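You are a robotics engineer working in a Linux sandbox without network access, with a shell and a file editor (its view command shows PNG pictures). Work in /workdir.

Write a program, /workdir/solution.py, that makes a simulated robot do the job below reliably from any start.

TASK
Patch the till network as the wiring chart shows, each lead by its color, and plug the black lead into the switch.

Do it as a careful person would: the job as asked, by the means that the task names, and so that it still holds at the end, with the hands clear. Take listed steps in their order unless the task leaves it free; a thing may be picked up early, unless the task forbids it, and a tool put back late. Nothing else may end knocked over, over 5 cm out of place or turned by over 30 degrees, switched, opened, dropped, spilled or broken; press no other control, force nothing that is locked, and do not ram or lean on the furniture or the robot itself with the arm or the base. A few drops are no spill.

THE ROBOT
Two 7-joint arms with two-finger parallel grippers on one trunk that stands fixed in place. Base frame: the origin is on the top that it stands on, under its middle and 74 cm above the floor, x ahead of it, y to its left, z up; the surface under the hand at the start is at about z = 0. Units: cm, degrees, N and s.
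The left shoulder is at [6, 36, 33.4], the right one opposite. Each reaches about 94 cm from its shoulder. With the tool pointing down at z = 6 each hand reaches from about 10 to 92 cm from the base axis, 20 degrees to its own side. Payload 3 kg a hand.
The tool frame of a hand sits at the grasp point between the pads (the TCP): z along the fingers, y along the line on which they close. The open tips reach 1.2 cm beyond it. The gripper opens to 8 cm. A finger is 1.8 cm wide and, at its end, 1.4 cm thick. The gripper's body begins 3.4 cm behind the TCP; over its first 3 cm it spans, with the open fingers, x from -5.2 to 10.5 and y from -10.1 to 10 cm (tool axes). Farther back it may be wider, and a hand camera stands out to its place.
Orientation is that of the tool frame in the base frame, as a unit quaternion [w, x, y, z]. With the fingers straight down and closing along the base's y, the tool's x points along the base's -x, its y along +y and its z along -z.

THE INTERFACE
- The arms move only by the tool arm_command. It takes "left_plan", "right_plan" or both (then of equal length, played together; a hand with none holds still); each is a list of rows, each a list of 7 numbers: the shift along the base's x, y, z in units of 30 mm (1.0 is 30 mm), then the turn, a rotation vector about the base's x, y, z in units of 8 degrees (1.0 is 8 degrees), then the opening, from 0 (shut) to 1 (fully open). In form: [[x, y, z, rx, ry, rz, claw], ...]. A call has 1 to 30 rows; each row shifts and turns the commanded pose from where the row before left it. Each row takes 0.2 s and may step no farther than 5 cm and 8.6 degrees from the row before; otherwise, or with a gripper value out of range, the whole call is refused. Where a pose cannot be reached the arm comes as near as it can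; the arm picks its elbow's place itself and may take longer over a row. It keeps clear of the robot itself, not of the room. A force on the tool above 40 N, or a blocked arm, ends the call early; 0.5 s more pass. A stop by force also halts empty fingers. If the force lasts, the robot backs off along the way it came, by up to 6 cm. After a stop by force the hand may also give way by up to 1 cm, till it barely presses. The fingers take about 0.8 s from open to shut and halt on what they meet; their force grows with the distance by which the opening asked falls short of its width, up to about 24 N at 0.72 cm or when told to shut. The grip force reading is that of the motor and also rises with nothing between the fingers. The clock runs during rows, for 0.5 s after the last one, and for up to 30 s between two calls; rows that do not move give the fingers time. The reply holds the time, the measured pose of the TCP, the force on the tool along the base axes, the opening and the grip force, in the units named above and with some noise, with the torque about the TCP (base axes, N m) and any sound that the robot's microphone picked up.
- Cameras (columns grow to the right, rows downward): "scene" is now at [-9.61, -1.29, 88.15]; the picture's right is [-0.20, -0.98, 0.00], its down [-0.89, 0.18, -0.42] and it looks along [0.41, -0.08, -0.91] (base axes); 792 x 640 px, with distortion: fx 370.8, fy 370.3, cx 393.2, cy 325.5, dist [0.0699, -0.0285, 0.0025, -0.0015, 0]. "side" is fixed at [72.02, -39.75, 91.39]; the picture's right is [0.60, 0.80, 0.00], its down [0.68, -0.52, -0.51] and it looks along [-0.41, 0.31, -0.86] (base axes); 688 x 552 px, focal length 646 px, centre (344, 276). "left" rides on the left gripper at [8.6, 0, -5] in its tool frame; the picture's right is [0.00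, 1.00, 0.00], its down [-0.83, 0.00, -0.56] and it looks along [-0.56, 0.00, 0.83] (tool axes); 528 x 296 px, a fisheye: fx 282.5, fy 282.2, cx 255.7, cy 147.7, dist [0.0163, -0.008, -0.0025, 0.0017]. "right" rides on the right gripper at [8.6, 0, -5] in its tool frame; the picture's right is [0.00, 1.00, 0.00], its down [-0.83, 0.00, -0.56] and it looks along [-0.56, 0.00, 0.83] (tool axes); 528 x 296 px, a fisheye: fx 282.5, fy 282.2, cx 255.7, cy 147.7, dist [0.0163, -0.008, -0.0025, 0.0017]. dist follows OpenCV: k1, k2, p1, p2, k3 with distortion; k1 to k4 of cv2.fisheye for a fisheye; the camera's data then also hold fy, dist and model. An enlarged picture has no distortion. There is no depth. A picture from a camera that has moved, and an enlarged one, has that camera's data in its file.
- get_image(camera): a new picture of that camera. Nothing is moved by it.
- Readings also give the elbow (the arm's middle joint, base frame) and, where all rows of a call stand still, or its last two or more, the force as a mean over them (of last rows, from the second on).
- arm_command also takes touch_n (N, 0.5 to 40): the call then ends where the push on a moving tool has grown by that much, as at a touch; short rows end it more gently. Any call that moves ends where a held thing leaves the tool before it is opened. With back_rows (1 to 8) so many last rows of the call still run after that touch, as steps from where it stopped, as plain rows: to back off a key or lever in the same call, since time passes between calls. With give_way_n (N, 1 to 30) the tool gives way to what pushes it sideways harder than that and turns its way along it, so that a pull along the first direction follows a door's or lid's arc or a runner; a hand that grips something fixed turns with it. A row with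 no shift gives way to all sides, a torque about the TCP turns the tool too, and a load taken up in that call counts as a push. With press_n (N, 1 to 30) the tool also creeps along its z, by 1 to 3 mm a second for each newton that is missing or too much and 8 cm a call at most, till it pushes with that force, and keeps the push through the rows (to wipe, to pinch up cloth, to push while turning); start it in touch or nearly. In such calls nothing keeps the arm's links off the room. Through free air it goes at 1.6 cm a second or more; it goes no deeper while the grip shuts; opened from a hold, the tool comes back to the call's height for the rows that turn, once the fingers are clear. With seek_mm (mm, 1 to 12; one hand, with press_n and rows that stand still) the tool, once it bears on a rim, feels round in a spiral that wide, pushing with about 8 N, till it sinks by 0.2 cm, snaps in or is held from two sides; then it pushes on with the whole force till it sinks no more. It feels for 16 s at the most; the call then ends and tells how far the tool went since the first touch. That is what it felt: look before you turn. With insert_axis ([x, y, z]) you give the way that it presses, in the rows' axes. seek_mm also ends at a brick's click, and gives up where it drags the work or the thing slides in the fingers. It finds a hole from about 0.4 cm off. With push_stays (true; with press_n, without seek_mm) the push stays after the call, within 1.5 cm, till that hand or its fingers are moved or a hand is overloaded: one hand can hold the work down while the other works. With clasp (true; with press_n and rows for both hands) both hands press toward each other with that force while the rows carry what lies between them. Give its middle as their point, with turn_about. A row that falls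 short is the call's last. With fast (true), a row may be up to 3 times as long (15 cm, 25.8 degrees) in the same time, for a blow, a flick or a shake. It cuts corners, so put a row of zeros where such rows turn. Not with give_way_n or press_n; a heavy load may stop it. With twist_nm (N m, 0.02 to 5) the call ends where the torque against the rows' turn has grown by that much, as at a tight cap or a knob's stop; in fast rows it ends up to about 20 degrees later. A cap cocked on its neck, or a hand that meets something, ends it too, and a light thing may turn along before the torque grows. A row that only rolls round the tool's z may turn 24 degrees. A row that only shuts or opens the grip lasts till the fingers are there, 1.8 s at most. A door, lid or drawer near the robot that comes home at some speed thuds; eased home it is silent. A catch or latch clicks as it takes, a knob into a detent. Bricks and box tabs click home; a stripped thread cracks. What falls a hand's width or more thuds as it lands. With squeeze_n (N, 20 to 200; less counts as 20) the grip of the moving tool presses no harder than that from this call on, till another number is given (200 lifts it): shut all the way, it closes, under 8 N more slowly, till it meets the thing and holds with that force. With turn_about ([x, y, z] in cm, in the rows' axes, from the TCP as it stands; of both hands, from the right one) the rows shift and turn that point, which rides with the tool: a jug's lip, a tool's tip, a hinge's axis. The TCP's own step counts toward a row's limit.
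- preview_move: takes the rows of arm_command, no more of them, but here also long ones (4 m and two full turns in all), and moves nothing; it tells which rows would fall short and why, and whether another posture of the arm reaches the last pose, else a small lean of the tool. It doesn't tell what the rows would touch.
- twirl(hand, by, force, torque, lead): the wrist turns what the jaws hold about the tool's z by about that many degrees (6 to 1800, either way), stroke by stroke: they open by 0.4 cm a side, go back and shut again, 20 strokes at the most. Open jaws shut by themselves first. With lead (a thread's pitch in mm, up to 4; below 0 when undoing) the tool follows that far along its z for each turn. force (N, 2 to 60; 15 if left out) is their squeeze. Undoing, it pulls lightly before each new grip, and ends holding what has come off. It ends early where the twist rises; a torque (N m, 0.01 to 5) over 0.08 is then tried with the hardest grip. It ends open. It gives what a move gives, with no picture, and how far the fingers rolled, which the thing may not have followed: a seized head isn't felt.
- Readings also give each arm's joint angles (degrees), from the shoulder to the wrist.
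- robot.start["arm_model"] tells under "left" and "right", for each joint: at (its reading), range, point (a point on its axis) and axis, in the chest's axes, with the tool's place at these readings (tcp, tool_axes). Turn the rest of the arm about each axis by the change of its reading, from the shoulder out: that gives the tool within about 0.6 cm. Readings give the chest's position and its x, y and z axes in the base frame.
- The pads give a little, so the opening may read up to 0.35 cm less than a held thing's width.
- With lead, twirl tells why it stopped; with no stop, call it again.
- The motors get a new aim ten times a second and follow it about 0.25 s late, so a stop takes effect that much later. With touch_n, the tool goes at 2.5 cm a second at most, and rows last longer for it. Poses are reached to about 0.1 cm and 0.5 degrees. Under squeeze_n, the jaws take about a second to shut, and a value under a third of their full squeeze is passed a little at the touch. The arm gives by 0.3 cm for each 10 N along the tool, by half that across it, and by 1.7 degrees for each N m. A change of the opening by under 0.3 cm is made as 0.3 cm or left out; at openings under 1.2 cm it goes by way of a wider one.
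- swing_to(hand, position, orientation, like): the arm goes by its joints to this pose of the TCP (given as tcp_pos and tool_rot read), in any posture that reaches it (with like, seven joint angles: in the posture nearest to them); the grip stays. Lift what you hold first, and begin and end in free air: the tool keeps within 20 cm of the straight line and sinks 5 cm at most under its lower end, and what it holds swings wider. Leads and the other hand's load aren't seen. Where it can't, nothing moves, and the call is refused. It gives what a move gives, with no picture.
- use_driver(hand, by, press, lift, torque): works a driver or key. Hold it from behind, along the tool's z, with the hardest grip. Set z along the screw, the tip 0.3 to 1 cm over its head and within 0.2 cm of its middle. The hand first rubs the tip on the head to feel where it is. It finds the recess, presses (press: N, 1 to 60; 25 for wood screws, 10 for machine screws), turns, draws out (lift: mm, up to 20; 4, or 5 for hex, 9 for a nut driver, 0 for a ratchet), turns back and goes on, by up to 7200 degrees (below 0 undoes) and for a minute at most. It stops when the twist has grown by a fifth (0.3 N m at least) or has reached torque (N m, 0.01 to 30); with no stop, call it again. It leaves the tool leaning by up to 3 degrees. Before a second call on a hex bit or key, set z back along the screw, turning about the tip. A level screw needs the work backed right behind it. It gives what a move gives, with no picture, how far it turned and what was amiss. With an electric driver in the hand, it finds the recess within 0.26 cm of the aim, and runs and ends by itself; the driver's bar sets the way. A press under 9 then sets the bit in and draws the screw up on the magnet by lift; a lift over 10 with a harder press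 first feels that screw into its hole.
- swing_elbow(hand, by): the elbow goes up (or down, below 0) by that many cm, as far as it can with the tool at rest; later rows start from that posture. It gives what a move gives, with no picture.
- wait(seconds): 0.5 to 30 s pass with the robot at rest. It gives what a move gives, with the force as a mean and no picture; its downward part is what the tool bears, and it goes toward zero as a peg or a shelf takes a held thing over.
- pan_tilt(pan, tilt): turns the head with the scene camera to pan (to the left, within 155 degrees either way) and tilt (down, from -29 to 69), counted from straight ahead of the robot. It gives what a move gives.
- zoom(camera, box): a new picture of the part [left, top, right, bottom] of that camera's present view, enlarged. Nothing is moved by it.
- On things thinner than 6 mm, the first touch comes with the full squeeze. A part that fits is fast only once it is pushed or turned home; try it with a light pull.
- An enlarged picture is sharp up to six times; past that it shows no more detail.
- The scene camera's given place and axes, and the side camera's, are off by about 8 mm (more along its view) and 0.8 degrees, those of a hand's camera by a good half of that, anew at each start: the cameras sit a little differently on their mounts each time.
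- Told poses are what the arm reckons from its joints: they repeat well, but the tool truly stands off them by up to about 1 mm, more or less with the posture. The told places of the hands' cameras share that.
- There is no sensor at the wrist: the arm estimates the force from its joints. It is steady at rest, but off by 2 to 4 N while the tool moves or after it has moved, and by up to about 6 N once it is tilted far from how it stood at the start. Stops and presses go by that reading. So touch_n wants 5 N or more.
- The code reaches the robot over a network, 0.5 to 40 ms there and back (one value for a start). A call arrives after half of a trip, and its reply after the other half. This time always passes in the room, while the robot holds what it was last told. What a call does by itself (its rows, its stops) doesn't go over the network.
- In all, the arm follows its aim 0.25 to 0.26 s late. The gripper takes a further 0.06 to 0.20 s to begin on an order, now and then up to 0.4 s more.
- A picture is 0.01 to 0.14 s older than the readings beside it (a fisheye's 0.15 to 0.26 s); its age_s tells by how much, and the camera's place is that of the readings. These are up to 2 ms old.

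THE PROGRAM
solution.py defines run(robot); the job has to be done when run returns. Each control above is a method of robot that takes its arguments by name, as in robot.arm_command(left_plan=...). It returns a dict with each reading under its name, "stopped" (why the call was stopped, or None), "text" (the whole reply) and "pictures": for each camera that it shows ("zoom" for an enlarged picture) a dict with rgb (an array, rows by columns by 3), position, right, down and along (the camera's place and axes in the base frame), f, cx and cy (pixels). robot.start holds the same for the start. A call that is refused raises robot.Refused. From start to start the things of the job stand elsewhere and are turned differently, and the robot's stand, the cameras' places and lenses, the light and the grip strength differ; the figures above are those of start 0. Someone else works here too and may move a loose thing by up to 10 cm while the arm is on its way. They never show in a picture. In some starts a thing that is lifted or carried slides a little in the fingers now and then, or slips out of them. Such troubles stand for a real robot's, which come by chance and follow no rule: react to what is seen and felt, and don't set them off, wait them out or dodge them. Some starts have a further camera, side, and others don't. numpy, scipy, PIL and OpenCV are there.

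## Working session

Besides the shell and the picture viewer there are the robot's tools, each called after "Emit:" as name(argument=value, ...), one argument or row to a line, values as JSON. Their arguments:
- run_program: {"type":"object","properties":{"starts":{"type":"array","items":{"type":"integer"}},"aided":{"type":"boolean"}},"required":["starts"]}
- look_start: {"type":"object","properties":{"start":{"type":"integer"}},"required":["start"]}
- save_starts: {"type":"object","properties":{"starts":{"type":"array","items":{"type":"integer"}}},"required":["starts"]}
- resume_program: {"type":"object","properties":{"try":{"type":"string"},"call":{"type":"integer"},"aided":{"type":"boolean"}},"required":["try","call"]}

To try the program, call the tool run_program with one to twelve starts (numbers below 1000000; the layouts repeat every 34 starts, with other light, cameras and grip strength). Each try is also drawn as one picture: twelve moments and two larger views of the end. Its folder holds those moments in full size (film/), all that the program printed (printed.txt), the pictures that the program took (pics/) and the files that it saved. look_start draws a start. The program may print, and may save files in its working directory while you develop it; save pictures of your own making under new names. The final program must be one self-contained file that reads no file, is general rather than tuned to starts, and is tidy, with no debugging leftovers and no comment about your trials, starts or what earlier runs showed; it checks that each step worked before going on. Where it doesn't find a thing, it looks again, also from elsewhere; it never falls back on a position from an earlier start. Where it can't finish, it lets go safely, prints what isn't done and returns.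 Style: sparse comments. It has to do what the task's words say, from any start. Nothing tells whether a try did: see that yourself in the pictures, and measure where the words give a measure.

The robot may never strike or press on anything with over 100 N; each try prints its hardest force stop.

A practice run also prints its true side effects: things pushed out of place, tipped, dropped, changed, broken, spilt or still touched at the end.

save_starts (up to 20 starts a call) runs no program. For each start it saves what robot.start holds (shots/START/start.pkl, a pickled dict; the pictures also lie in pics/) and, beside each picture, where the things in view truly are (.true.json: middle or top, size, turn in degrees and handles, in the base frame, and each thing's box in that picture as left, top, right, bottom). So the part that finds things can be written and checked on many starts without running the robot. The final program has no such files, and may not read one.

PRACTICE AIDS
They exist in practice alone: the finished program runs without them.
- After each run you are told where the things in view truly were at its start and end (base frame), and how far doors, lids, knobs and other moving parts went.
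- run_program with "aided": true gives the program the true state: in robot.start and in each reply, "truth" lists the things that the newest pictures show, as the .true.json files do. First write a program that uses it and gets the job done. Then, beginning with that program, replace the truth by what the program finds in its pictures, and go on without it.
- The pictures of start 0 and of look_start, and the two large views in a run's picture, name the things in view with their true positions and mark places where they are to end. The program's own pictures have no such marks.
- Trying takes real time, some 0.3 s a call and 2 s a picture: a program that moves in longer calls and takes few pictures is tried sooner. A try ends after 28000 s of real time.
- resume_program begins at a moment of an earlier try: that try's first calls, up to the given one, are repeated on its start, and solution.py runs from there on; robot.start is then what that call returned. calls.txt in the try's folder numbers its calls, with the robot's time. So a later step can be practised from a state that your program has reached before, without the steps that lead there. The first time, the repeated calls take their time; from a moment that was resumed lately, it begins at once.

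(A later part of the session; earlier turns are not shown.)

```bash
cd /workdir && cat src/p3_arm.py src/p4_setup.py
```

```text
# ---------------------------------------------------------------- arms

class Arm:
    """One arm with its camera, driven in the board's frame."""

    def __init__(self, job, name):
        self.job, self.name = job, name
        self.side = 1 if name == 'left' else -1
        self.shoulder = np.array(job.robot.start['chest position']) + [6.0, 36.0 * self.side, 0.0]
        self.mount = np.zeros(6)
        self.opening = min(8.0, float(self.reading('gripper_width')))
        self.holding = False
        self.goal = self.measured(self.wound_yaw())
        lens = View.of(job.robot.start['pictures'][name])
        self.lens = lens.placed(inv(frame(self.goal)) @ lens.T)

    def reading(self, key):
        return np.array(self.job.reply[f'{self.name}_{key}'], float)

    def measured(self, near_yaw):
        T = np.eye(4)
        T[:3, :3] = Rotation.from_quat(np.roll(self.reading('tool_rot'), -1)).as_matrix() @ FLIP
        T[:3, 3] = self.reading('tcp_pos')
        return coords(T, near_yaw)

    def to_base(self, v):
        board = self.job.board
        return np.concatenate([apply(frame(board), v[..., :3]), v[..., 3:] + [board[3], 0, 0]], -1)

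    def to_board(self, v):
        board = self.job.board
        return np.concatenate([apply(inv(frame(board)), v[..., :3]), v[..., 3:] - [board[3], 0, 0]], -1)

    @property
    def aim(self):
        return self.to_board(self.goal)

    @property
    def at(self):
        return self.to_board(self.measured(self.goal[3]))

    @property
    def force(self):
        return self.reading('contact_force') @ frame(self.job.board)[:3, :3]

    def strain(self, v):
        """Below 1 where the arm can take the pose; the yaw counts with its winding."""
        v = self.to_base(v)
        up = frame(v)[..., :3, 2]
        flange = v[..., :3] + 20.7 * up - self.shoulder
        radial = flange - np.sum(flange * up, -1, keepdims=True) * up
        stretch = norm(flange - 8.8 * radial / norm(radial, axis=-1, keepdims=True), axis=-1)
        twist = self.side * (v[..., 3] - bearing(flange)) + 45.0
        # The idle arm needs more room at the height of its shoulder, and when it is reached past.
        other = flange[..., :2] + [0.0, 2 * self.shoulder[1]]
        past = np.clip(1 - self.side * other[..., 1] / 8, 0, 1.5)
        room = 21 + past * np.interp(v[..., 2], [7, 13], [0.5, 3.7]) + np.interp(v[..., 2], [14, 17], [0, 5])
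        return np.max([0.5 + (stretch / 70.5) ** 2 / 2, 26.7 / norm(flange, axis=-1),
                       np.abs(twist) / 152.0, room / norm(other, axis=-1)], 0)

    def effort(self, v):
        """The worst strain on the way down to the pose along the fingers."""
        return np.max([self.strain(backed(v, height)) for height in (0, 6, 12)], 0)

    def cramp(self, v):
        """How far the pose lies within the ring round the arm's own base where its elbow is nearly folded."""
        return np.clip(35 - norm(self.to_base(v)[..., :2] - self.shoulder[:2], axis=-1), 0, None)

    def route(self, start, end, limit):
        """A path that bends and leans away from where the strain would pass the limit, short of the boxes."""
        line = np.linspace(start, end, 10)

        def bends(x):
            ahead, left, pitch, roll = np.pad(x.reshape(4, -1), ((0, 0), (1, 1)))
            return pose(ahead, left, 0, 0, 3 * pitch, 3 * roll)

        def cost(x):
            path = line + bends(x)
            return np.r_[0.3 * x, np.diff(bends(x), axis=0).ravel() * np.tile([1, 1, 0, 0, 0.4, 0.4], len(line) - 1),
                         300 * np.clip(self.strain(path) - limit, 0, None),
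                         10 * np.clip(path[:, 0] - np.maximum(line[:, 0], -4.5), 0, None)]

        return list(line + bends(least_squares(cost, np.zeros(4 * (len(line) - 2)), max_nfev=20).x))

    def way(self, start, end, onward):
        """A route from which the robot says that it can go on through the onward poses; None if there is none."""
        routes = (self.route(start, end, limit) for limit in (0.96, 0.9, 0.85))
        return next((route for route in routes if self.can(route + onward)), None)

    def rows(self, path, step):
        rows, last = [], self.goal
        for v in map(self.to_base, path):
            # Close to its own base the arm swings its elbow about, so it is given more time there.
            stride = min(step, 2.2) if norm(v[:2] - self.shoulder[:2]) < 42 else step
            count = int(max(1, np.ceil(norm(v[:3] - last[:3]) / stride), np.ceil(np.abs(v - last)[3:].sum() / 8.2)))
            frames = [frame(last + (v - last) * k / count) for k in range(count + 1)]
            for a, b in zip(frames, frames[1:]):
                turn = Rotation.from_matrix(b[:3, :3] @ a[:3, :3].T).as_rotvec(degrees=True)
                rows.append(np.r_[(b - a)[:3, 3] / 3.0, turn / 8.0, self.opening / 8.0].tolist())
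            last = v
        return rows

    def can(self, path):
        """Whether the robot says that it can follow the whole path from here."""
        rows = np.array(self.rows(path, 4.5))
        merged = []
        for group in np.array_split(rows, min(len(rows), 30)):
            turn = Rotation.identity()
            for row in group:
                turn = Rotation.from_rotvec(8.0 * row[3:6], degrees=True) * turn
            merged.append(np.r_[group[:, :3].sum(0), turn.as_rotvec(degrees=True) / 8.0, group[-1, 6]].tolist())
        try:
            return 'fall short' not in self.job.robot.preview_move(**{f'{self.name}_plan': merged})['text']
        except self.job.robot.Refused:
            return False

    def move(self, *path, opening=None, step=4.5, rest=0, **options):
        """Follows the path; returns why it was cut short, or None."""
        if opening is not None:
            self.opening, self.holding = opening, False
        rows = self.rows(path, step) if path else []
        rows += [[0.0] * 6 + [float(self.opening) / 8.0]] * max(rest, not path)
        for first in range(0, len(rows), 30):
            reply = self.job.robot.arm_command(**{f'{self.name}_plan': rows[first:first + 30]}, **options)
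            self.job.reply = reply
            if reply['stopped'] or 'press_n' in options:
                self.goal = self.measured(self.wound_yaw())
                self.holding &= 'left the tool' not in reply['text']
                return reply['stopped']
        if path:
            self.goal = self.to_base(path[-1])
            miss = self.at - path[-1]
            if norm(miss[:3]) > 0.9 or norm(miss[3:]) > 5:
                self.goal = self.measured(self.wound_yaw())
                return 'out of reach'
        return None

    def wound_yaw(self):
        """The hand's yaw with its winding, roughly, from the wrist's last joint."""
        return bearing(self.reading('tcp_pos') - self.shoulder) + self.side * self.reading('joint angles')[6]

    def go(self, *path, **options):
        stopped = self.move(*path, **options)
        if stopped:
            raise Trouble(f'the {self.name} arm did not arrive ({stopped})')

    def swing(self, azimuth, radius, z, yaw):
        """By the joints to an upright pose, with the elbow straight over the arm."""
        upper, fore, out, rise = 32.7, 39.3, radius - 8.8, z + 20.7 - self.shoulder[2]
        span = np.hypot(out, rise)
        elbow = 206.7 - np.degrees(np.arccos((upper ** 2 + fore ** 2 - span ** 2) / (2 * upper * fore)))
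        lean = 75.4 - np.degrees(np.arctan2(rise, out) + np.arccos((upper ** 2 + span ** 2 - fore ** 2) / (2 * upper * span)))
        like = [-self.side * azimuth, lean, 0.0, elbow, 0.0, 180 - lean - elbow, self.side * (yaw - azimuth)]
        goal = pose(*(self.shoulder[:2] + radius * heading(azimuth)), z, yaw)
        orientation = np.roll(Rotation.from_matrix(frame(goal)[:3, :3] @ FLIP).as_quat(), 1)
        self.job.reply = self.job.robot.swing_to(hand=self.name, position=goal[:3].tolist(),
                                                 orientation=orientation.tolist(), like=[float(q) for q in like])
        self.goal = self.measured(self.wound_yaw()) if self.job.reply['stopped'] else goal
        if self.job.reply['stopped']:
            raise Trouble(f'the {self.name} arm was stopped on its way')

    def shaft(self, v, spare=0):
        """The nearest upright pose above which the hand can go straight up, clear of both shoulders."""
        spots = v * [1, 1, 1, 1, 0, 0] + pose(*combinations(*[np.arange(-20, 21, 2.0)] * 2))
        high = spots * [1, 1, 0, 1, 1, 1] + pose(z=TRAVEL_Z)
        reach = norm(self.to_base(spots)[:, :2] - self.shoulder[:2], axis=1)
        cost = (norm(spots[:, :2] - v[:2], axis=1) + 300 * np.clip(self.strain(high) - 0.96 + spare / 200, 0, None)
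                + 5 * np.clip(33 + spare - reach, 0, None) + np.clip(spots[:, 0] - max(v[0], -2), 0, None))
        return spots[cost.argmin()]

    def rise(self):
        """Up to travelling height; where the folded elbow stops that, farther out from the shoulder."""
        for spare, low, high in ((0, 9, 1), (4, 5, 8), (9, 5, 8), (15, 3, 8)):
            if self.goal[2] > TRAVEL_Z - high:
                return
            lifted = self.aim + pose(z=np.clip(low - self.goal[2], 0, 6))
            spot = self.shaft(lifted, spare)
            self.move(lifted, spot, np.r_[spot[:2], TRAVEL_Z, spot[3:]])
        if self.goal[2] < 14:
            raise Trouble(f'the {self.name} arm cannot rise')

    def swing_round(self, goal):
        """Round the arm's own base to an upright pose in the base frame."""
        start, end = (np.array([bearing(v[:2] - self.shoulder[:2]), norm(v[:2] - self.shoulder[:2]), v[2], v[3]])
                      for v in (self.goal, goal))
        for share in np.linspace(0, 1, 2 + int(abs(end[0] - start[0]) / 75))[1:]:
            self.swing(*(start + share * (end - start)))

    def travel(self, target, opening):
        """Up, across and down to the target."""
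        self.rise()
        spot = self.shaft(target)
        self.swing_round(self.to_base(np.r_[spot[:2], TRAVEL_Z, spot[3:]]))
        path = [np.r_[spot[:2], target[2:]], target]
        if not self.can(path):
            raise Trouble(f'the {self.name} arm cannot get there')
        self.go(*path, opening=opening, rest=2)

    def park(self):
        azimuth = PARK_AZIMUTH * self.side
        spot = pose(*(self.shoulder[:2] + PARK_REACH * heading(azimuth)), PARK_Z, azimuth)
        if norm(self.goal - spot) > 0.5:
            self.rise()
            self.swing_round(spot)

    def zoom_on(self, point, span):
        """The zoom that shows so many cm round a point of the hand's frame."""
        x, y, z = apply(inv(self.lens.T @ frame(self.mount)), point)
        return np.degrees([np.arctan2(x, np.hypot(y, z)), np.arctan2(y, z), span / norm([x, y, z])])

    def picture(self, zoom):
        """A zoomed picture as the robot tells it, in the base frame."""
        column, row, width = self.lens.f * np.radians(zoom) + np.r_[self.lens.centre, 0]
        row = min(row, len(self.lens.rgb) - 3)
        box = np.round([column - width / 2, row - 2, column + width / 2, row + 2]).tolist()
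        return View.of(self.job.robot.zoom(camera=self.name, box=box)['pictures']['zoom'])

    def look(self, zoom):
        view = self.picture(zoom)
        return view.placed(inv(frame(self.job.board)) @ view.T @ frame(self.mount))


# ---------------------------------------------------------------- the job

@dataclass
class Grasp:
    cost: float
    kind: str
    arm: Arm
    hand: np.ndarray
    opening: float
    direct: bool
    plug: Plug
    port: int


class Job:
    def __init__(self, robot):
        self.robot, self.reply = robot, robot.start
        self.board = pose()
        self.ports = PORTS.copy()
        self.arms = [Arm(self, 'left'), Arm(self, 'right')]
        self.scene = None
        self.scene_fix = np.eye(4)
        self.wiring = None
        self.marks = None
        self.plugged, self.home = set(), set()
        self.history, self.blocked = [], []
        self.doubts, self.turns = Counter(), Counter()

    def park(self):
        for arm in self.arms:
            arm.park()

    def scene_zoom(self, corners):
        """The scene camera's zoom on the given points, in the board's frame."""
        pixels = self.scene.placed(self.scene_fix @ self.scene.T).project(corners)
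        size = np.array(self.scene.rgb.shape[1::-1])
        box = np.r_[np.clip(pixels.min(0), 0, size - 20), np.clip(pixels.max(0), 20, size)]
        view = View.of(self.robot.zoom(camera='scene', box=box.round().tolist())['pictures']['zoom'])
        return view.placed(self.scene_fix @ view.T)

    def locate_board(self):
        for pan, tilt in ((0, 62), (35, 55), (-35, 55), (0, 45), (70, 55), (-70, 55)):
            self.reply = self.robot.pan_tilt(pan=pan, tilt=tilt)
            self.scene = View.of(self.robot.get_image(camera='scene')['pictures']['scene'])
            board = find_board(self.scene, (30, 0), 75, 0.3)
            if board is None:
                continue
            self.scene_fix = inv(frame(board))
            view = self.scene_zoom(block([-5, 14], [-15, -52], [BOX_TOP]))
            shift = find_board(view, (4, SWITCH_MIDDLE), 20, 0.08)
            if shift is not None:
                self.board = coords(frame(board) @ frame(shift))
                self.scene_fix = inv(frame(self.board))
                return
        raise Trouble('the switch was not found')

    def read_wiring(self):
        for left, right in ((15, -50), (25, -20), (-5, -65)):
            self.wiring = read_chart(self.scene_zoom(block([22], [left, right], [8, 27])))
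            if self.wiring:
                self.wiring['black'] = [POWER]
                return
        raise Trouble('the wiring chart could not be read')

    def calibrate(self):
        """Finds the ports and how each hand's camera sits, from several views of the ports."""
        def stations(y, swing):
            return [pose(-4, y, 13, 0, 8), pose(-5, y + swing / 8, 11, -swing, 8), pose(-5, y - swing / 8, 11, swing, 8)]

        def plan(arm):
            middles = (-6.6, -30.7)
            y, swing = min(((y, swing) for y in middles for swing in (40, 30, 20)),
                           key=lambda o: max(0.93, arm.strain(np.array(stations(*o))).max()) - o[1] / 2000 + arm.side * o[0] / 1e4)
            other = pose(-4, sum(middles) - y, 13)
            return stations(y, swing) + [other if arm.strain(other) < 0.98 else pose(-3.2, y, 8, 0, 5)]

        views = []
        for arm, path in sorted(((arm, plan(arm)) for arm in self.arms), key=lambda item: item[1][0][1]):
            if not views:
                self.find_switch_from_above(arm)
            arm.travel(path[0], 8.0)
            for station in path:
                arm.move(station, rest=2)
                views.append((arm, arm.picture(NEAR)))
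            self.adjust(views)
            arm.park()
        self.align_scene()

    def align_scene(self):
        """Corrects the scene camera's told place by where it shows the ports."""
        view = self.scene_zoom(block([-3, 3], [3, -46], [3.4]))
        found = [(port, find_port(view, port, 1.1, False)) for port in self.ports[:POWER]]
        seen = [(port, view.project(spot)) for port, spot in found if spot is not None]
        if len(seen) >= 5:
            ports, pixels = map(np.array, zip(*seen))

            def fix(x):
                return frame(pose(0, -20, 3.4)) @ frame(x) @ frame(pose(0, 20, -3.4))

            def cost(x):
                error = (view.placed(fix(x) @ view.T).project(ports) - pixels).ravel() / view.scale(ports[0]) / 0.05
                return np.r_[error / (1 + error ** 2) ** 0.25, x / [0.5, 0.5, 1, 1, 1, 1]]

            x = least_squares(cost, np.zeros(6)).x
            DBG('scene fix', len(seen), x, np.abs(cost(x)[:-6]).max())
            self.scene_fix = fix(x) @ self.scene_fix

    def find_switch_from_above(self, arm):
        for x, y, z in ((2, SWITCH_MIDDLE, 30), (-5, SWITCH_MIDDLE + 5, 30), (-8, SWITCH_MIDDLE - 5, 25)):
            arm.travel(arm.shaft(pose(x, y, z)), 8.0)
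            shift = find_board(arm.look(WIDE), (4, SWITCH_MIDDLE), 20, 0.08)
            if shift is not None:
                self.board = coords(frame(self.board) @ frame(shift))
                return
        raise Trouble('the hand camera does not see the switch')

    def adjust(self, views):
        """Takes the best fit to the ports. They repeat along the board, so it is begun at several places."""
        fits = []
        for shift in (0, 2.15, -2.15, 4.3, -4.3):
            fits.append(self.fit_ports(views, coords(frame(self.board) @ frame(pose(0, shift)))))
            if fits[-1][0] > 0.9:
                break
        share, board, ports, mounts = max(fits, key=lambda fit: fit[0])
        if share < 0.8:
            raise Trouble('the views of the ports do not agree')
        self.board, self.ports = board, ports
        for arm in self.arms:
            arm.mount = mounts[arm]

    def fit_ports(self, views, start):
        """Gives the share of ports that match, the board's pose, the ports and the cameras' mounts."""
        def unpack(x):
            ports = PORTS.copy()
            ports[SWITCH] += x[4:7]
            mounts = {arm: x[7 + 6 * n:13 + 6 * n] for n, arm in enumerate(self.arms)}
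            return start + pose(*x[:4]), ports, mounts, x[19:].reshape(-1, 3)

        def placed(x):
            board, ports, mounts, slips = unpack(x)
            to_board = inv(frame(board))
            return ports, [view.placed(frame(pose(*slip)) @ to_board @ view.T @ frame(mounts[arm]))
                           for (arm, view), slip in zip(views, slips)]

        def misfit(x):
            ports, cameras = placed(x)
            return np.reshape([(cameras[n].project(ports[k]) - pixel) / cameras[n].scale(ports[k])
                               for n, k, pixel in seen], (-1, 2))

        def cost(x):
            error = misfit(x).ravel() / 0.012
            return np.r_[error / (1 + (error / 3) ** 2) ** 0.25, x / spread]

        spread = np.r_[2, 2, 0.05, 3, 0.04, 0.3, 0.03, [0.6] * 12, [0.05] * 3 * len(views)]
        x = np.r_[np.zeros(7), self.arms[0].mount, self.arms[1].mount, np.zeros(3 * len(views))]
        for search in (1.6, 1.1, 0.2):
            ports, cameras = placed(x)
            sought = [(n, k, find_port(camera, ports[k], search, k == POWER)) for n, camera in enumerate(cameras)
                      for k in np.flatnonzero(camera.shows(camera.project(ports), 0.8 * camera.scale(ports)[:, None]))]
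            seen = [(n, k, cameras[n].project(spot)) for n, k, spot in sought if spot is not None]
            x = least_squares(cost, x, x_scale=spread).x
        good = sum(k != POWER and gap < 0.06 for (_, k, _), gap in zip(seen, norm(misfit(x), axis=1)))
        DBG('adjust', sum(k != POWER for _, k, _ in sought), good, unpack(x)[0][[0, 1, 3]], x[7:10], x[13:16])
        return good / max(sum(k != POWER for _, k, _ in sought), 3 * len(views)), *unpack(x)[:3]
```

```bash
cd /workdir && cat src/p5_plan.py
```

```text
    # ------------------------------------------------------------ planning

    def clear(self, hands, opening, margin=0.2):
        """Whether the hand in each of these poses keeps off the board's boxes and the robot's feet."""
        points = apply(frame(hands), np.r_[HAND_POINTS, finger_points(opening)])
        x, y, z = np.moveaxis(points, -1, 0)
        hit = np.zeros(x.shape, bool)
        for x0, x1, y0, y1, top in SOLIDS:
            hit |= (x > x0 - margin) & (x < x1 + margin) & (y > y0 - margin) & (y < y1 + margin) & (z < top + 0.15)
        for foot, radius in ((pose(), 5.6), *((pose(*arm.shoulder), 10.4) for arm in self.arms)):
            middle = self.arms[0].to_board(foot)
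            hit |= (x - middle[0]) ** 2 + (y - middle[1]) ** 2 < radius ** 2
        return ~hit.any(-1) & (z[..., :len(HAND_POINTS)].min(-1) > 1.7)

    @staticmethod
    def stand(spots, yaw, pitch, roll, opening, floor):
        """Hand poses whose fingers straddle the spots, with their lowest corner at the floor's height."""
        hands = pose(0, 0, 0, yaw, pitch, roll)
        T = frame(hands)
        hands[:, 2] = floor - apply(T, finger_points(opening))[..., 2].min(1)
        up = T[:, :3, 2]
        hands[:, :2] = spots[..., :2] + up[:, :2] * ((hands[:, 2] - spots[..., 2]) / up[:, 2])[:, None]
        return hands

    @staticmethod
    def winding(yaw, port):
        """The yaw from which turning to the port bends the cable the natural way, without a loop."""
        middle = 0 if port == POWER else 90 if port in OUTLETS else -90
        return middle + wrap(yaw - middle)

    def serves(self, arm, port):
        return arm.strain(pose(*self.ports[port]) + pose([-3.8, -1.6], 0, [3, 0.6])).max() < 1

    def plug_grasps(self, plug, port, others):
        """Ways to take the plug by its sides."""
        spot = apply(frame(plug.pose), [GRIP_X, 0, 0]) + [0, 0, 0.25]
        level, lift = pose(*spot, plug.pose[3])[None], np.clip(spot[2] - 0.95, 0, 3)
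        tall = others[others[:, 2] > 0]
        for opening in (3.0, 2.2):
            flip, pitch, roll, floor = combinations([0, 180], [0, 7, 14, -10, -20, -30], [0, 5, -5, 9, -9, 13, -13, 16, -16],
                                                    np.array([0.13, 0.4, 0.65, 0.85]) + lift)
            hands = self.stand(spot, self.winding(plug.pose[3], port) + flip, pitch, roll, opening, floor)
            bite = spot[2] + 0.45 - apply(frame(hands), [[0, -0.75, -1.2], [0, 0.75, -1.2]])[..., 2].max(1)
            width = opening / 2 + 1.5
            crowd = np.where(floor > 0.6, covered(tall, level, width), covered(others, level, width))
            free = covered(others, level, 0.8) + crowd < 3
            cost = 4 * np.clip(1.1 - bite, 0, 1) + np.abs(roll) / 8 + np.abs(pitch) / 10 + 0.7 * (opening < 3)
            yield 'plug', opening, hands, np.where(free & (bite > 0.46), cost, np.inf), (flip == 0) & (pitch > -15)

    def cable_grasps(self, kind, plug, others):
        """Ways to pinch the cable: near the plug to move it, or farther back to turn it over."""
        first, best, last = np.add((3, 5, 60), plug.hidden) if kind == 'cable' else (16, 24, 36)
        steps = np.arange(first, min(len(plug.cable) - 3, last), 2)
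        if len(steps):
            spots = np.c_[plug.cable[steps], np.full(len(steps), 0.3)]
            level = pose(*spots.T, bearing(plug.cable[steps - 2] - plug.cable[steps + 2]))
            crowd = np.where(covered(others, level, 2.6) < 3, np.minimum(covered(others, level, 3.3, 1.8) / 12, 4), np.inf)
            n, turn, pitch, roll = combinations(np.arange(len(steps)), [0, 15, -15, 180, 195, 165], [0, 12, -12, -25], [0, 5, -5])
            hands = self.stand(spots[n], level[n, 3] + turn, pitch, roll, 2.0, 0.06)
            cost = (6 + np.abs(steps[n] - best) / 7 + crowd[n] + (turn > 90) + 2 * (turn % 180 > 0)
                    + np.abs(pitch) / 8 + np.abs(roll) / 3)
            yield kind, 2.0, hands, cost, False

    def slide_grasps(self, plug, others):
        """Ways to press the shut fingertips on a cable that lies along the board, to slide its plug out."""
        steps = np.arange(plug.hidden + 4, min(len(plug.cable) - 3, plug.hidden + 20))
        steps = steps[plug.cable[steps, 0] > -9]
        if len(steps):
            n, front, yaw, pitch = combinations(steps, [0, 0.3, 0.55], [0, 20, -20], [0, 8, 15])
            hands = pose(*plug.cable[n].T, 0.25, yaw, pitch)
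            hands[:, :3] += hands[:, :3] - apply(frame(hands), np.c_[front, 0 * n, 0 * n - 1.2][:, None])[:, 0]
            crossing = np.abs(heading(bearing(plug.cable[n - 2] - plug.cable[n + 2]))[:, 0])
            cost = (8 + np.abs(n - plug.hidden - 5) / 3 + 2 * front + np.abs(yaw) / 20 + pitch / 10 + 6 * crossing ** 2
                    + np.minimum(covered(others, hands, 1.6, 1.2) / 10, 3))
            yield 'slide', 0.0, hands, np.where(covered(others[others[:, 2] > 0], hands, 1.8, 1.3) < 3, cost, np.inf), False

    def misgiving(self, arm, kind, hands):
        """Extra cost of hand poses that are like ones tried before."""
        cost = np.zeros(len(hands))
        for grasp, weight in self.history:
            if grasp.kind == kind:
                apart = norm(hands[:, :2] - grasp.hand[:2], axis=1) / 4 + np.abs(wrap(hands[:, 3] - grasp.hand[3])) / 90
                cost += weight * np.clip(1.3 - apart, 0, 1) * (1 if grasp.arm is arm else 0.4)
        for grasp in self.blocked:
            cost += 15 * (grasp.kind == kind) * (norm(hands[:, :2] - grasp.hand[:2], axis=1) < 3)
        return cost

    def grasps(self, plug, port, marks, like=None):
        """The ways found to get at the plug, cheapest first; with `like`, only those near that grasp."""
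        others, found, askew = without(marks, plug), [], self.doubts[port] >= 2
        ways = [*self.cable_grasps('cable', plug, others), *self.slide_grasps(plug, others)]
        if not plug.hidden:
            ways += self.plug_grasps(plug, port, others)
        if askew:
            ways += self.cable_grasps('turn', plug, others)
        for kind, opening, hands, cost, forward in ways:
            if like and like.kind != kind:
                continue
            cost = np.where(self.clear(hands, opening), cost, np.inf) + askew * {'turn': -4, 'plug': 18}.get(kind, 6)
            for arm, turn in product([like.arm] if like else self.arms, (0, 360, -360)):
                wound = hands + pose(yaw=turn)
                direct = forward & np.full(len(hands), turn == 0 and self.serves(arm, port))
                effort = arm.effort(wound)
                total = (cost + 4 * (kind == 'plug') * ~direct + 0.3 * arm.cramp(hands)
                         + np.where(effort < 1, 20 * np.clip(effort - 0.9, 0, 1), np.inf))
                if like:
                    apart = norm(wound[:, :2] - like.hand[:2], axis=1) * (kind != 'plug')
                    total += np.where((np.abs(wound[:, 3] - like.hand[3]) < 100) & (apart < 5), apart / 2, np.inf)
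                else:
                    total += self.misgiving(arm, kind, wound)
                found += [Grasp(total[n], kind, arm, wound[n], opening, direct[n], plug, port)
                          for n in np.argsort(total)[:6] if np.isfinite(total[n])]
        return sorted(found, key=lambda grasp: grasp.cost)

    def anchor(self, plug, port):
        """The lead's other end, and how much lead there is from it to the plug; no limit if that end is loose."""
        if plug.colour == 'black':
            return SUPPLY_EXIT[:2] - [3, 0], BLACK_LENGTH - 7
        for other in set(self.wiring[plug.colour]) & self.plugged - {port}:
            return self.ports[other][:2] - [7, 0], PATCH_LENGTH - 10
        far = plug.cable[-1] - plug.pose[:2]
        return plug.pose[:2] + far * PATCH_LENGTH / norm(far), np.inf

    def ease(self, plug, port, places):
        """From 0 to 1, how easily the plug could be taken at each of these places."""
        others = without(self.marks, plug)[::2]
        takes = pose(*(places[:, :2] + GRIP_X * heading(places[:, 3])).T, 1.35, self.winding(places[:, 3], port))
        easy = self.clear(takes, 3.0)
        easy &= np.any([(a.effort(takes) < 0.96) & (self.misgiving(a, 'plug', takes) < 2.5) & self.serves(a, port)
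                        for a in self.arms], 0)
        easy[easy] = covered(others[others[:, 2] > 0], takes[easy], 3.4, 2.0) < 2
        ease = easy.astype(float)
        ease[easy] -= 0.45 * (covered(others, takes[easy], 3.0, 2.0) > 1)
        return ease

    def destinations(self, grasp, lean=0):
        """Hand poses, best first, that lay the held lead down so that its plug is easy to take."""
        plug, port, arm = grasp.plug, grasp.port, grasp.arm
        pinch = norm(plug.cable - grasp.hand[:2], axis=1).argmin()
        beyond, now, stance = 0.5 * pinch - TAIL, plug.pose, grasp.hand
        if lean:
            # A lifted plug comes down again straight ahead of the fingers.
            yaw = bearing(plug.cable[pinch - 2] - plug.cable[pinch + 2])
            now = pose(*(stance[:2] + 0.85 * beyond * heading(yaw)), 0, yaw)
            stance = pose(*stance[:2], 1.9 - apply(frame(pose(roll=lean)), HAND_POINTS)[:, 2].min(), stance[3], 0, lean)
        xs, ys, turns = np.arange(-29, -3, 2.0), np.arange(-58, 21, 2.0), np.arange(-120, 121, 15.0)
        x, y, turn = combinations(xs, ys, turns)
        places = pose(x, y, 0, now[3] + turn)
        ease = self.ease(plug, port, places)
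        room = ndi.uniform_filter(ease.reshape(len(xs), len(ys), -1), 3, mode='nearest').ravel()

        anchor, limit = self.anchor(plug, port)
        before, after = now[:2] - anchor, places[:, :2] - anchor
        distance, lever = norm(after - before, axis=1), stance[:2] - now[:2]
        hands = pose(*(places[:, :2] + apply(frame(pose(yaw=turn)), [np.r_[lever, 0]])[:, 0, :2]).T,
                     stance[2], stance[3] + turn, *stance[4:])
        trunk = np.minimum(*(norm(arm.to_base(v)[:, :2], axis=1) for v in (places, hands)))
        cost = (8 * (1 - ease) + 10 * (1 - room) + 0.15 * distance + 0.5 * arm.cramp(hands)
                + 0.15 * np.clip(norm(before) - norm(after, axis=1), 0, None)
                + 0.04 * np.abs(turn - wrap(bearing(after) - bearing(before)))
                + 0.06 * np.clip(np.abs(self.winding(places[:, 3], port)) - 100, 0, None) + 0.6 * np.clip(21 - trunk, 0, None)
                + 0.5 * np.clip(np.abs(y + 20) - 34, 0, None) + 0.2 * np.clip(np.abs(x + 15) - 4, 0, None))
        slack, usable = limit - beyond, (arm.effort(hands) < 1) & self.clear(hands, 3.0)
        if lean:
            wrist, body = backed(hands, 21), apply(frame(hands), HAND_POINTS)
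            usable &= (wrist[:, 0] < -3) & (np.abs(wrist[:, 1] + 22) < 38)
            usable &= np.all((body[..., 0] < -9) | (body[..., 2] > 7), 1)
            usable &= norm(hands[:, :2] - anchor, axis=1) ** 2 + (TURN_Z - 4) ** 2 < slack ** 2
        else:
            # A plug far from the fingers follows only a pull.
            cost += max(norm(lever) - 7, 0) * (np.abs(turn) / 100 + 0.03 * (distance - (after - before) @ lever / norm(lever)))
            cost += 10 * (distance + np.abs(turn) / 10 < 3)
            usable &= norm(hands[:, :2] - anchor, axis=1) <= max(slack, norm(stance[:2] - anchor))
        order = np.flatnonzero(usable)[np.argsort(cost[usable])][:200]
        order = order[np.argsort(cost[order] + 3 * (covered(without(self.marks, plug), hands[order], 2.6) > 2))]
        DBG('destinations', lean, len(order), *[f'{places[n][[0, 1, 3]].round()} {cost[n]:.1f} {room[n]:.2f}' for n in order[:1]])
        return hands[order[[n for n in (0, 1, 3, 7, 15, 31) if n < len(order)]]]

    def choose(self, ends):
        """The next grasp: a lead that is half done comes first, then the one nearest the board."""
        def urgency(colour):
            nearest = max(plug.pose[0] for plug, _ in ends if plug.colour == colour)
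            return not self.plugged & set(self.wiring[colour]), -nearest

        order = sorted({plug.colour for plug, _ in ends}, key=urgency)
        options = []
        for plug, port in ends:
            for grasp in self.grasps(plug, port, self.marks)[:1]:
                anchor, limit = self.anchor(plug, port)
                shove = PATCH_LENGTH - 8 - norm(self.ports[port][:2] + [-8, 0] - anchor) if np.isinf(limit) else 0
                setbacks = sum(weight for tried, weight in self.history if tried.port == port)
                options.append((grasp.cost + 18 * order.index(plug.colour) + 0.2 * max(shove, 0) + setbacks / 2
                                + 3 * (port in SWITCH) + 6 * bool(plug.hidden), grasp))
                DBG('   option', round(options[-1][0], 1), plug.colour, port, plug.pose[[0, 1, 3]], grasp.kind, grasp.arm.name, grasp.hand, grasp.opening, grasp.direct)
        return min(options, key=lambda option: option[0])[1] if options else None
```

```bash
cd /workdir && cat src/p6_act.py; cat src/dbg.py
```

```text
    # ------------------------------------------------------------ looking

    def survey(self, view, colours, known):
        """Adds the loose plugs that the picture shows to the known ones. Gives each with the port it belongs in."""
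        bench = Bench(view, (-42, 4), (-72, 26), 0.15, self.plugged_colours())
        self.marks = np.r_[self.marks, bench.marks] if known else bench.marks
        return [end for colour in colours
                for end in self.loose_ends(view, bench, colour, [plug for plug, _ in known if plug.colour == colour])]

    def loose_ends(self, view, bench, colour, known):
        empty = [port for port in self.wiring[colour] if port not in self.plugged]
        seated = [self.ports[port] for port in self.wiring[colour] if port in self.plugged]
        plugs = [plug for plug in known if not plug.hidden]
        plugs += [plug for plug in bench.plugs[colour]
                  if all(norm(plug.pose[:2] - view.behind(port, 0.6)) > 1.5 for port in seated)
                  and all(norm(plug.pose[:2] - other.pose[:2]) > 3 for other in plugs)
                  and (colour != 'black' or len(plug.cable) > 24)]
        plugs = (plugs + [plug for plug in known if plug.hidden])[:len(empty)]
        if len(plugs) == len(empty) - 1:
            exits = [*(port + [TAIL, 0, 0] for port in seated), SUPPLY_EXIT]
            cable = plugs[0].cable if plugs else bench.trace(colour, view.behind(exits[0], 0.6), 180)
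            if len(cable) > 14:
                plugs.append(bench.hidden_end(colour, cable))
        plugs.sort(key=lambda plug: -plug.pose[1])
        if len(plugs) < len(empty) and plugs and plugs[0].pose[1] < plugs[0].cable[-1][1]:
            empty = empty[1:]
        return list(zip(plugs, empty))

    def plugged_colours(self):
        return {colour for colour, ports in self.wiring.items() if self.plugged & set(ports)}

    def next_grasp(self, colours):
        """Chooses from the scene camera's picture, and looks with the hands where that shows too little."""
        self.park()
        ends = self.survey(self.scene_zoom(block([-34, 8], [20, -66], [0])), colours, [])
        grasp, lookouts = self.choose(ends), self.lookouts()
        while lookouts:
            wanted = self.plugged_colours() & set(colours) | {grasp.plug.colour} if grasp else colours
            missing = {port for colour in wanted for port in self.wiring[colour]} - self.plugged
            missing -= {port for plug, port in ends if not plug.hidden}
            if not missing:
                break
            guesses = [plug.pose[:2] for plug, port in ends if port in missing] or [self.ports[min(missing)][:2]]
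            arm, station = lookouts.pop(np.argmin([norm(spot[:2] - guesses[0]) for _, spot in lookouts]))
            if grasp and len(lookouts) < 2:
                break
            try:
                arm.travel(arm.shaft(station), 8.0)
                ends = self.survey(arm.look(WIDE).above_fingers(), colours, ends)
            except (Trouble, self.robot.Refused) as trouble:
                print(trouble)
            arm.park()
            grasp = self.choose(ends)
        return grasp

    def lookouts(self):
        """Poses from which each hand's camera sees the bench before its own shoulder, and the middle."""
        return [(arm, spot) for arm in self.arms for spot in (
            arm.to_board(pose(*(arm.shoulder[:2] + [30, 5 * arm.side]), TRAVEL_Z, -170 * arm.side)),
            pose(-8, -21 + 14 * arm.side, TRAVEL_Z))]

    def look_again(self, grasp, zoom):
        """Plans the grasp afresh from the hand's own picture; None if it shows no such way."""
        arm, plug = grasp.arm, grasp.plug
        view = arm.look(zoom)
        x, y = grasp.hand[:2]
        bench = Bench(view.above_fingers(), (x - 11, x + 11), (y - 11, y + 11), 0.1, self.plugged_colours())
        unseen = without(self.marks, plug)
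        marks = np.r_[bench.marks, unseen[bench.at(bench.shown, unseen[:, :2]) == 0]]
        if grasp.kind == 'plug':
            near = [p for p in bench.plugs[plug.colour] if norm(p.pose[:2] - plug.pose[:2]) < 7]
            if not near:
                raise Trouble(f'the {plug.colour} plug is no longer there')
            seen = min(near, key=lambda p: norm(p.pose[:2] - plug.pose[:2]))
            place, match = fit_plug(view, plug.colour, seen.pose, [1, 1, 0.08, 15, 3, 4])
            DBG('   fit', place, round(match, 2), TRUTH(self, plug.colour, frame(place)))
            if zoom == CLOSE and plug.colour != 'black' and match > 0.6 and abs(place[5]) < 15 and on_its_side(view, place):
                self.doubts[grasp.port] = 2
                raise Trouble(f'the {plug.colour} plug lies on its side')
            cable = plug.cable if norm(place[:2] - plug.pose[:2]) < 2 else seen.cable
            plug = Plug(plug.colour, place if match > 0.4 else seen.pose, np.r_[seen.cable, cable[len(seen.cable):]])
        else:
            cable = bench.centred(plug.colour, plug.cable)
            if cable is None:
                raise Trouble(f'the {plug.colour} cable is no longer there')
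            plug = Plug(plug.colour, plug.pose + pose(*(cable[0] - plug.cable[0])), cable, plug.hidden)
        for option in self.grasps(plug, grasp.port, marks, grasp)[:6]:
            if arm.can([backed(option.hand, 6), option.hand]):
                DBG('   plan', option.kind, option.hand, option.opening, option.cost)
                return option
        return None

    def held_pose(self, arm, colour, guess):
        """The pose of the plug in the hand's frame."""
        view = arm.look(arm.zoom_on(apply(frame(guess), [GRIP_X, 0, 0]), 5.8))
        held, match = fit_held(view.placed(inv(frame(arm.at)) @ view.T), colour, guess)
        DBG('   held', held, match, arm.reading('gripper_width'), TRUTH(self, colour, frame(arm.at) @ frame(held)))
        if match < 0.35:
            raise Trouble(f'the {colour} plug is not seen in the hand')
        return held

    # ------------------------------------------------------------ handling

    def take(self, grasp):
        """Brings the fingers down to the lead, looking twice on the way. Gives the grasp as made."""
        arm, colour = grasp.arm, grasp.plug.colour
        arm.travel(backed(grasp.hand, 12), grasp.opening)
        nearer = self.look_again(grasp, DOWN) or grasp
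        arm.go(backed(nearer.hand, 6), opening=nearer.opening, rest=2)
        final = self.look_again(nearer, CLOSE)
        if final is None:
            self.blocked.append(grasp)
            raise Trouble(f'the {colour} lead cannot be taken that way')
        arm.go(backed(final.hand, 3), opening=final.opening, step=2)
        aim = final.hand + np.r_[(arm.aim - arm.at)[:3], 0, 0, 0]
        for _ in range(2):
            if not arm.move(aim, step=0.5, touch_n=12) or arm.force[2] > 6:
                break
        miss = arm.at - final.hand
        DBG('   down', miss[:3], arm.force)
        if miss[2] > (0.6 if final.kind == 'slide' else 0.3) or norm(miss[:2]) > 0.5:
            self.blocked.append(grasp)
            raise Trouble(f'the fingers did not get down to the {colour} lead')
        return final

    def handle(self, grasp):
        grasp = self.take(grasp)
        arm, colour = grasp.arm, grasp.plug.colour
        if grasp.kind == 'slide':
            return self.slide(grasp)
        arm.move(opening=0.0)
        width = float(arm.reading('gripper_width'))
        DBG('   width', width)
        if not (1.2 < width < 2.05 if grasp.kind == 'plug' else width < 0.75):
            arm.move(opening=grasp.opening)
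            raise Trouble(f'the fingers did not close on the {colour} lead alone')
        arm.holding, self.blocked = True, []
        held = coords(inv(frame(arm.at)) @ frame(grasp.plug.pose))
        raised = backed(arm.aim, 2)
        arm.go(raised, np.r_[raised[:2], max(CARRY_Z, raised[2]), raised[3:]], step=1, rest=2)
        if grasp.kind == 'turn':
            return self.turn_over(grasp)
        if arm.reading('gripper_width') > 1.7:
            # Held across its corners, the plug has to be set down flat first.
            self.doubts[grasp.port] += colour != 'black'
        elif grasp.direct:
            return self.insert(grasp, self.held_pose(arm, colour, held))
        return self.lay_down(grasp)

    def slide(self, grasp):
        """Draws the cable away from the board, and a little back to part it from the leads that it met."""
        arm, start = grasp.arm, grasp.arm.aim
        paths = [[start - pose(far), start - pose(far - 2)] for far in np.clip(start[0] + 13, 7, 11) * np.array([1, 0.75, 0.5])]
        self.blocked = []
        arm.move(*next((path for path in paths if arm.can(path)), paths[-1]), step=0.4, touch_n=18)
        DBG('   slid', (arm.at - start)[:3], arm.force)

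    def lay_down(self, grasp):
        arm = grasp.arm
        for hand in self.destinations(grasp):
            route = arm.way(arm.aim, np.r_[hand[:2], CARRY_Z, hand[3:]], [hand])
            if route:
                arm.go(*route, step=1.5, touch_n=SNAG)
                break
        else:
            hand = grasp.hand
        arm.move(hand + pose(z=2), hand + pose(z=0.3), step=0.5, touch_n=12)
        self.release(arm)

    def turn_over(self, grasp):
        """Lowers the hanging plug with the hand leaning far over, so that it tips onto its next face."""
        arm, plug = grasp.arm, grasp.plug
        pinch = norm(plug.cable - grasp.hand[:2], axis=1).argmin()
        facing = np.sign(heading(grasp.hand[3]) @ (plug.cable[pinch - 2] - plug.cable[pinch + 2]))
        self.turns[grasp.port] += 1
        for lean in np.array([66, 55, -66, -55]) * facing * (-1) ** self.turns[grasp.port]:
            for hand in self.destinations(grasp, lean):
                top = pose(*hand[:2], TURN_Z, hand[3])
                leaning, upright = [top + pose(roll=lean), hand], [hand * [1, 1, 1, 1, 0, 0], pose(*hand[:2], 3.5, hand[3])]
                route = arm.way(arm.aim, top, leaning + upright)
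                if route:
                    arm.go(*route, *leaning, step=2.5, rest=1, touch_n=SNAG)
                    self.doubts[grasp.port] = 0
                    arm.move(opening=3.5)
                    arm.move(*upright, step=1.5, touch_n=12)
                    return arm.move(opening=6.0)
        return self.lay_down(grasp)

    @staticmethod
    def release(arm):
        """Opens in two steps, as a cable may still rest in the groove of a finger."""
        arm.move(opening=2.8)
        arm.move(backed(arm.aim, 1.3), step=1)
        arm.move(opening=5.0)

    def let_go(self, arm):
        """Sets down whatever the hand still holds, away from the boxes."""
        if arm.holding:
            here = arm.aim
            away = pose(min(here[0], -13), here[1], max(here[2], 3), here[3])
            arm.move(np.r_[away[0], here[1:]], away, step=1.5, touch_n=SNAG)
            arm.move(pose(*arm.aim[:2], 1.7, away[3]), step=0.5, touch_n=10)
            self.release(arm)
        elif arm.opening == 0:
            arm.move(opening=2.6)

    # ------------------------------------------------------------ plugging

    def hand_for(self, held, colour, port, gap, pitch, z=0.0):
        """The hand's pose that points the held plug at the port, its tip that far before the face."""
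        nose = BLACK_NOSE if colour == 'black' else PATCH_NOSE
        tip = frame(pose(*self.ports[port]) + pose(-gap, 0, z, 0, pitch))
        return coords(tip @ frame(pose(-nose)) @ inv(frame(held)))

    def entry_pitch(self, arm, held, colour, port):
        """The least slant at which the hand can push the plug home as it holds it; None if there is none."""
        if held[2] - held[0] * np.sin(np.radians(held[4])) < -1.65 or not 0.9 < held[0] < 2.8 or abs(held[5]) > 17:
            return None
        depth = BLACK_NOSE if colour == 'black' else PATCH_NOSE
        for pitch in (0, 3, -3, 6, -6, 9):
            hands = np.array([self.hand_for(held, colour, port, gap, pitch) for gap in (-depth, 0.8)])
            if self.clear(hands[:1], 1.5, 0.05)[0] and arm.strain(hands).max() < 1.03:
                return pitch
        return None

    def carry(self, grasp, held):
        """Brings the plug before its port, if possible nose up as its hanging cable would have it."""
        arm, colour, port = grasp.arm, grasp.plug.colour, grasp.port
        pitch = self.entry_pitch(arm, held, colour, port)
        if pitch is None:
            return None
        # The black plug shows only against the wood, so it stops farther from the switch.
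        far, tilt = 6.5 if colour == 'black' else 3.5, min(CARRY_PITCH, 20 + held[4])
        for gap, tilt in ((far, tilt), (far, pitch), (2.0, pitch), (1.0, pitch)):
            before = self.hand_for(held, colour, port, gap, tilt)
            onward = [self.hand_for(held, colour, port, x, pitch) for x in (gap, -1.3)]
            tipped = np.r_[arm.aim[:4], before[4:]]
            if arm.strain(tipped) > max(0.96, arm.strain(arm.aim)):
                tipped = arm.aim
            route = arm.way(tipped, np.r_[before[:2], CARRY_Z, before[3:]], onward)
            if route:
                arm.go(*route, step=2, touch_n=SNAG)
                return gap
        return None

    def insert(self, grasp, held):
        arm, colour, port = grasp.arm, grasp.plug.colour, grasp.port
        gap = self.carry(grasp, held)
        if gap is None:
            return self.lay_down(grasp)
        above = arm.aim
        for rise in (0, -0.35, 0.35):
            arm.go(self.hand_for(held, colour, port, gap, self.entry_pitch(arm, held, colour, port) or 0), step=1, rest=2)
            held = self.held_pose(arm, colour, held)
            pitch = self.entry_pitch(arm, held, colour, port)
            if pitch is None:
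                arm.go(above, step=1)
                return self.lay_down(grasp)
            ready = self.hand_for(held, colour, port, 0.5, pitch, rise)
            arm.go(ready - pose(0.4), step=0.5, rest=1)
            arm.go(arm.aim + (ready - arm.at), step=0.25, rest=1)
            snapped = self.push(arm, press_n=27, seek_mm=3)
            depth = (arm.at - ready)[0] - 0.5
            DBG('   depth', depth, 'pitch', pitch, snapped, arm.at - ready, arm.force, TRUTH(self, colour, frame(arm.at) @ frame(held)))
            if not snapped and depth > 0.55:
                snapped = self.push_firmly(arm)
                depth = (arm.at - ready)[0] - 0.5
            if snapped or depth > 0.75:
                self.plugged.add(port)
                if snapped:
                    self.home.add(port)
                arm.move(opening=2.6)
                return None
            # Where the tip met the face tells how far the plug stands out of the fingers.
            held[0] -= min(depth, 0.3)
            arm.go(arm.aim - pose(1.3), step=0.5)
        self.doubts[port] += colour != 'black'
        raise Trouble(f'the {colour} plug does not go into {PORT_NAMES[port]}')

    def push(self, arm, **options):
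        """Pushes the held plug towards its port; tells whether it was heard to snap in."""
        arm.move(rest=8, insert_axis=frame(self.board)[:3, 0].tolist(), **options)
        DBG('   push', options, [l for l in self.reply['text'].split('\n') if 'went' in l], arm.at, arm.force)
        return any('heard' in line and ('snap' in line or 'click' in line) for line in self.reply['text'].splitlines())

    def push_firmly(self, arm):
        return any([self.push(arm, press_n=force) for force in (30, 30, 2)])

    def check(self, colour, port):
        """Looks at a port that should hold its plug, and pushes the plug again unless it is known to be home."""
        seat = pose(*self.ports[port])
        hover = seat + pose(-1.5, 0, 6)
        arm, idle = sorted(self.arms, key=lambda a: max(0.93, a.strain(seat - pose(4))) + a.goal[2] / 2000)
        idle.park()
        if abs(arm.aim[2] - hover[2]) < 0.5 and arm.can([hover]):
            arm.go(hover, rest=2)
        else:
            arm.travel(hover, 2.6)
        view = arm.look(CLOSE)
        place, match = fit_plug(view, colour, seat, [1, 0.2, 0.03, 3, 4, 3], [pose(), pose(-0.6), pose(-1.1)])
        DBG('   in port', colour, port, place - seat, match, TRUTH(self, colour, frame(place)))
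        if match < 0.35:
            if port not in self.home or find_port(view, seat[:3], 0.2, port == POWER) is not None:
                self.plugged.discard(port)
                self.home.discard(port)
        elif port not in self.home or place[0] < seat[0] - 0.35:
            grip = pose(place[0] + GRIP_X, place[1], place[2] + 0.6)
            arm.go(backed(grip, 3))
            if arm.move(grip, step=0.5, touch_n=12) and arm.at[2] > grip[2] + 0.3:
                raise Trouble(f'the fingers did not get round the plug in {PORT_NAMES[port]}')
            arm.move(opening=0.0)
            start = arm.at[0]
            if self.push_firmly(arm) or place[0] + arm.at[0] - start > seat[0] - 0.25:
                self.home.add(port)
            arm.move(opening=2.6)

    # ------------------------------------------------------------ the whole job

    def prepare(self):
        for arm in self.arms:
            arm.move(np.r_[arm.aim[:2], max(arm.aim[2], PARK_Z), arm.aim[3:]])
        self.park()
        self.locate_board()
        self.read_wiring()
        self.calibrate()

    def ends(self, colours):
        return sorted(((colour, port) for colour in colours for port in self.wiring[colour]), key=lambda end: end[1])

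    def unfinished(self, colours):
        return [colour for colour in colours if not self.home >= set(self.wiring[colour])]

    def attempt(self, action, *arguments):
        try:
            action(*arguments)
            return True
        except (Trouble, self.robot.Refused, ValueError, IndexError) as trouble:
            print(f'{trouble}; looking again')
            DBGX(trouble)
        for arm in self.arms:
            self.let_go(arm)
        return False

    def advance(self, colours):
        """Plugs in one plug, or moves a lead so that this becomes possible."""
        grasp = self.next_grasp(colours)
        if grasp is None:
            raise Trouble(f'no way is seen to take a lead ({", ".join(colours)})')
        DBG('DO', grasp.plug.colour, grasp.port, grasp.kind, grasp.arm.name, grasp.hand.round(), grasp.direct)
        went_well = self.attempt(self.handle, grasp)
        self.history = [(tried, 0.9 * weight) for tried, weight in self.history]
        if grasp.port not in self.plugged:
            self.history.append((grasp, 2.0 if went_well and not grasp.direct else 5.0))

    def work(self):
        for colours, rounds in ((PATCH_COLOURS, 45), (COLOURS, 15)):
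            for _ in range(rounds):
                self.attempt(self.advance, self.unfinished(colours))
                for colour, port in self.ends(colours):
                    for _ in range(3):
                        if port in self.plugged - self.home:
                            self.attempt(self.check, colour, port)
                if not self.unfinished(colours):
                    for colour, port in self.ends(colours):
                        self.attempt(self.check, colour, port)
                DBG('plugged', self.plugged, 'home', self.home)
                if not self.unfinished(colours):
                    break


def run(robot):
    job = Job(robot)
    if job.attempt(job.prepare) or job.attempt(job.prepare):
        job.attempt(job.work)
    job.attempt(job.park)
    if job.wiring is None:
        print('Not done: no lead is plugged in')
        return
    undone = [f'{colour} in {PORT_NAMES[port]}' for colour, port in job.ends(COLOURS) if port not in job.home]
    print('Not done: ' + ', '.join(undone) if undone else 'All leads are plugged in as the chart shows.')


import pickle as _pickle, time as _time
np.set_printoptions(precision=2, suppress=True, linewidth=200)
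class _Proxy:
    def __init__(s, r): s._r = r; s.start = r.start; s.Refused = r.Refused; s.log = [('start', {}, r.start)]; s.t = 0
    def __getattr__(s, n):
        def f(**k):
            try: r = getattr(s._r, n)(**k)
            except s.Refused as e:
                s.log.append((n, k, str(e))); print('   REFUSED', n, e); raise
            s.log.append((n, k, r)); s.t = r.get('time_s', s.t)
            if r.get('stopped') or 'heard' in r.get('text', ''): print('   #', len(s.log) - 1, str(r.get('stopped'))[:110].split('; the comm')[0], [l for l in r['text'].split('\n') if 'heard' in l])
            return r
        return f
_P = [None]
_F = []
_print = print
def print(*a):
    if getattr(_P[0] and _P[0]._r, 'replay', False) is True or not _P[0]: return _print(*a)
    if not _F: _F.append(open('detail.txt', 'w'))
    _print(*a, file=_F[0], flush=True)
    if str(a[0]).startswith(('All leads', 'Not done', 'real', 'BUG')): _print(*a)
def DBG(*a): print(f'[{len(_P[0].log)-1} {_P[0].t:.0f}s]' if _P[0] else '', *[np.round(x, 3) if isinstance(x, (float, np.floating)) else x for x in a])
def DBGX(e):
    import traceback
    if isinstance(e, (ValueError, IndexError)): print('BUG', traceback.format_exc()[-900:])
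def TRUTH(job, colour=None, near=None):
    for n, k, r in _P[0].log[::-1]:
        if isinstance(r, dict) and r.get('truth'):
            t = r['truth']; t = t['things'] if isinstance(t, dict) else t
            out = []
            for x in t:
                if 'plug' in x['name'] and (colour is None or x['name'].startswith(colour)):
                    yaw = x['yaw'] + 90; c = np.array(x['centre'], float); c[:2] += (0.7 if 'black' in x['name'] else 0.6) * heading(yaw)
                    out.append((x['name'].split()[0], np.r_[apply(inv(frame(job.board)), c), wrap(yaw - job.board[3]), x['tilt'] - 90]))
            if near is not None and out: v = coords(near); p = min((p for _, p in out), key=lambda p: norm(p[:3] - v[:3])); return f'err {wrap(v[:5] - p)}'
            return out
    return []
_run = run
def run(robot):
    p = _P[0] = _Proxy(robot); t = _time.time(); c = _time.process_time()
    try: _run(p)
    finally:
        if getattr(robot, 'replay', False) is not True: _pickle.dump(p.log, open('log.pkl', 'wb'))
        print('real', round(_time.time() - t), 'cpu', round(_time.process_time() - c), 'calls', len(p.log))
```

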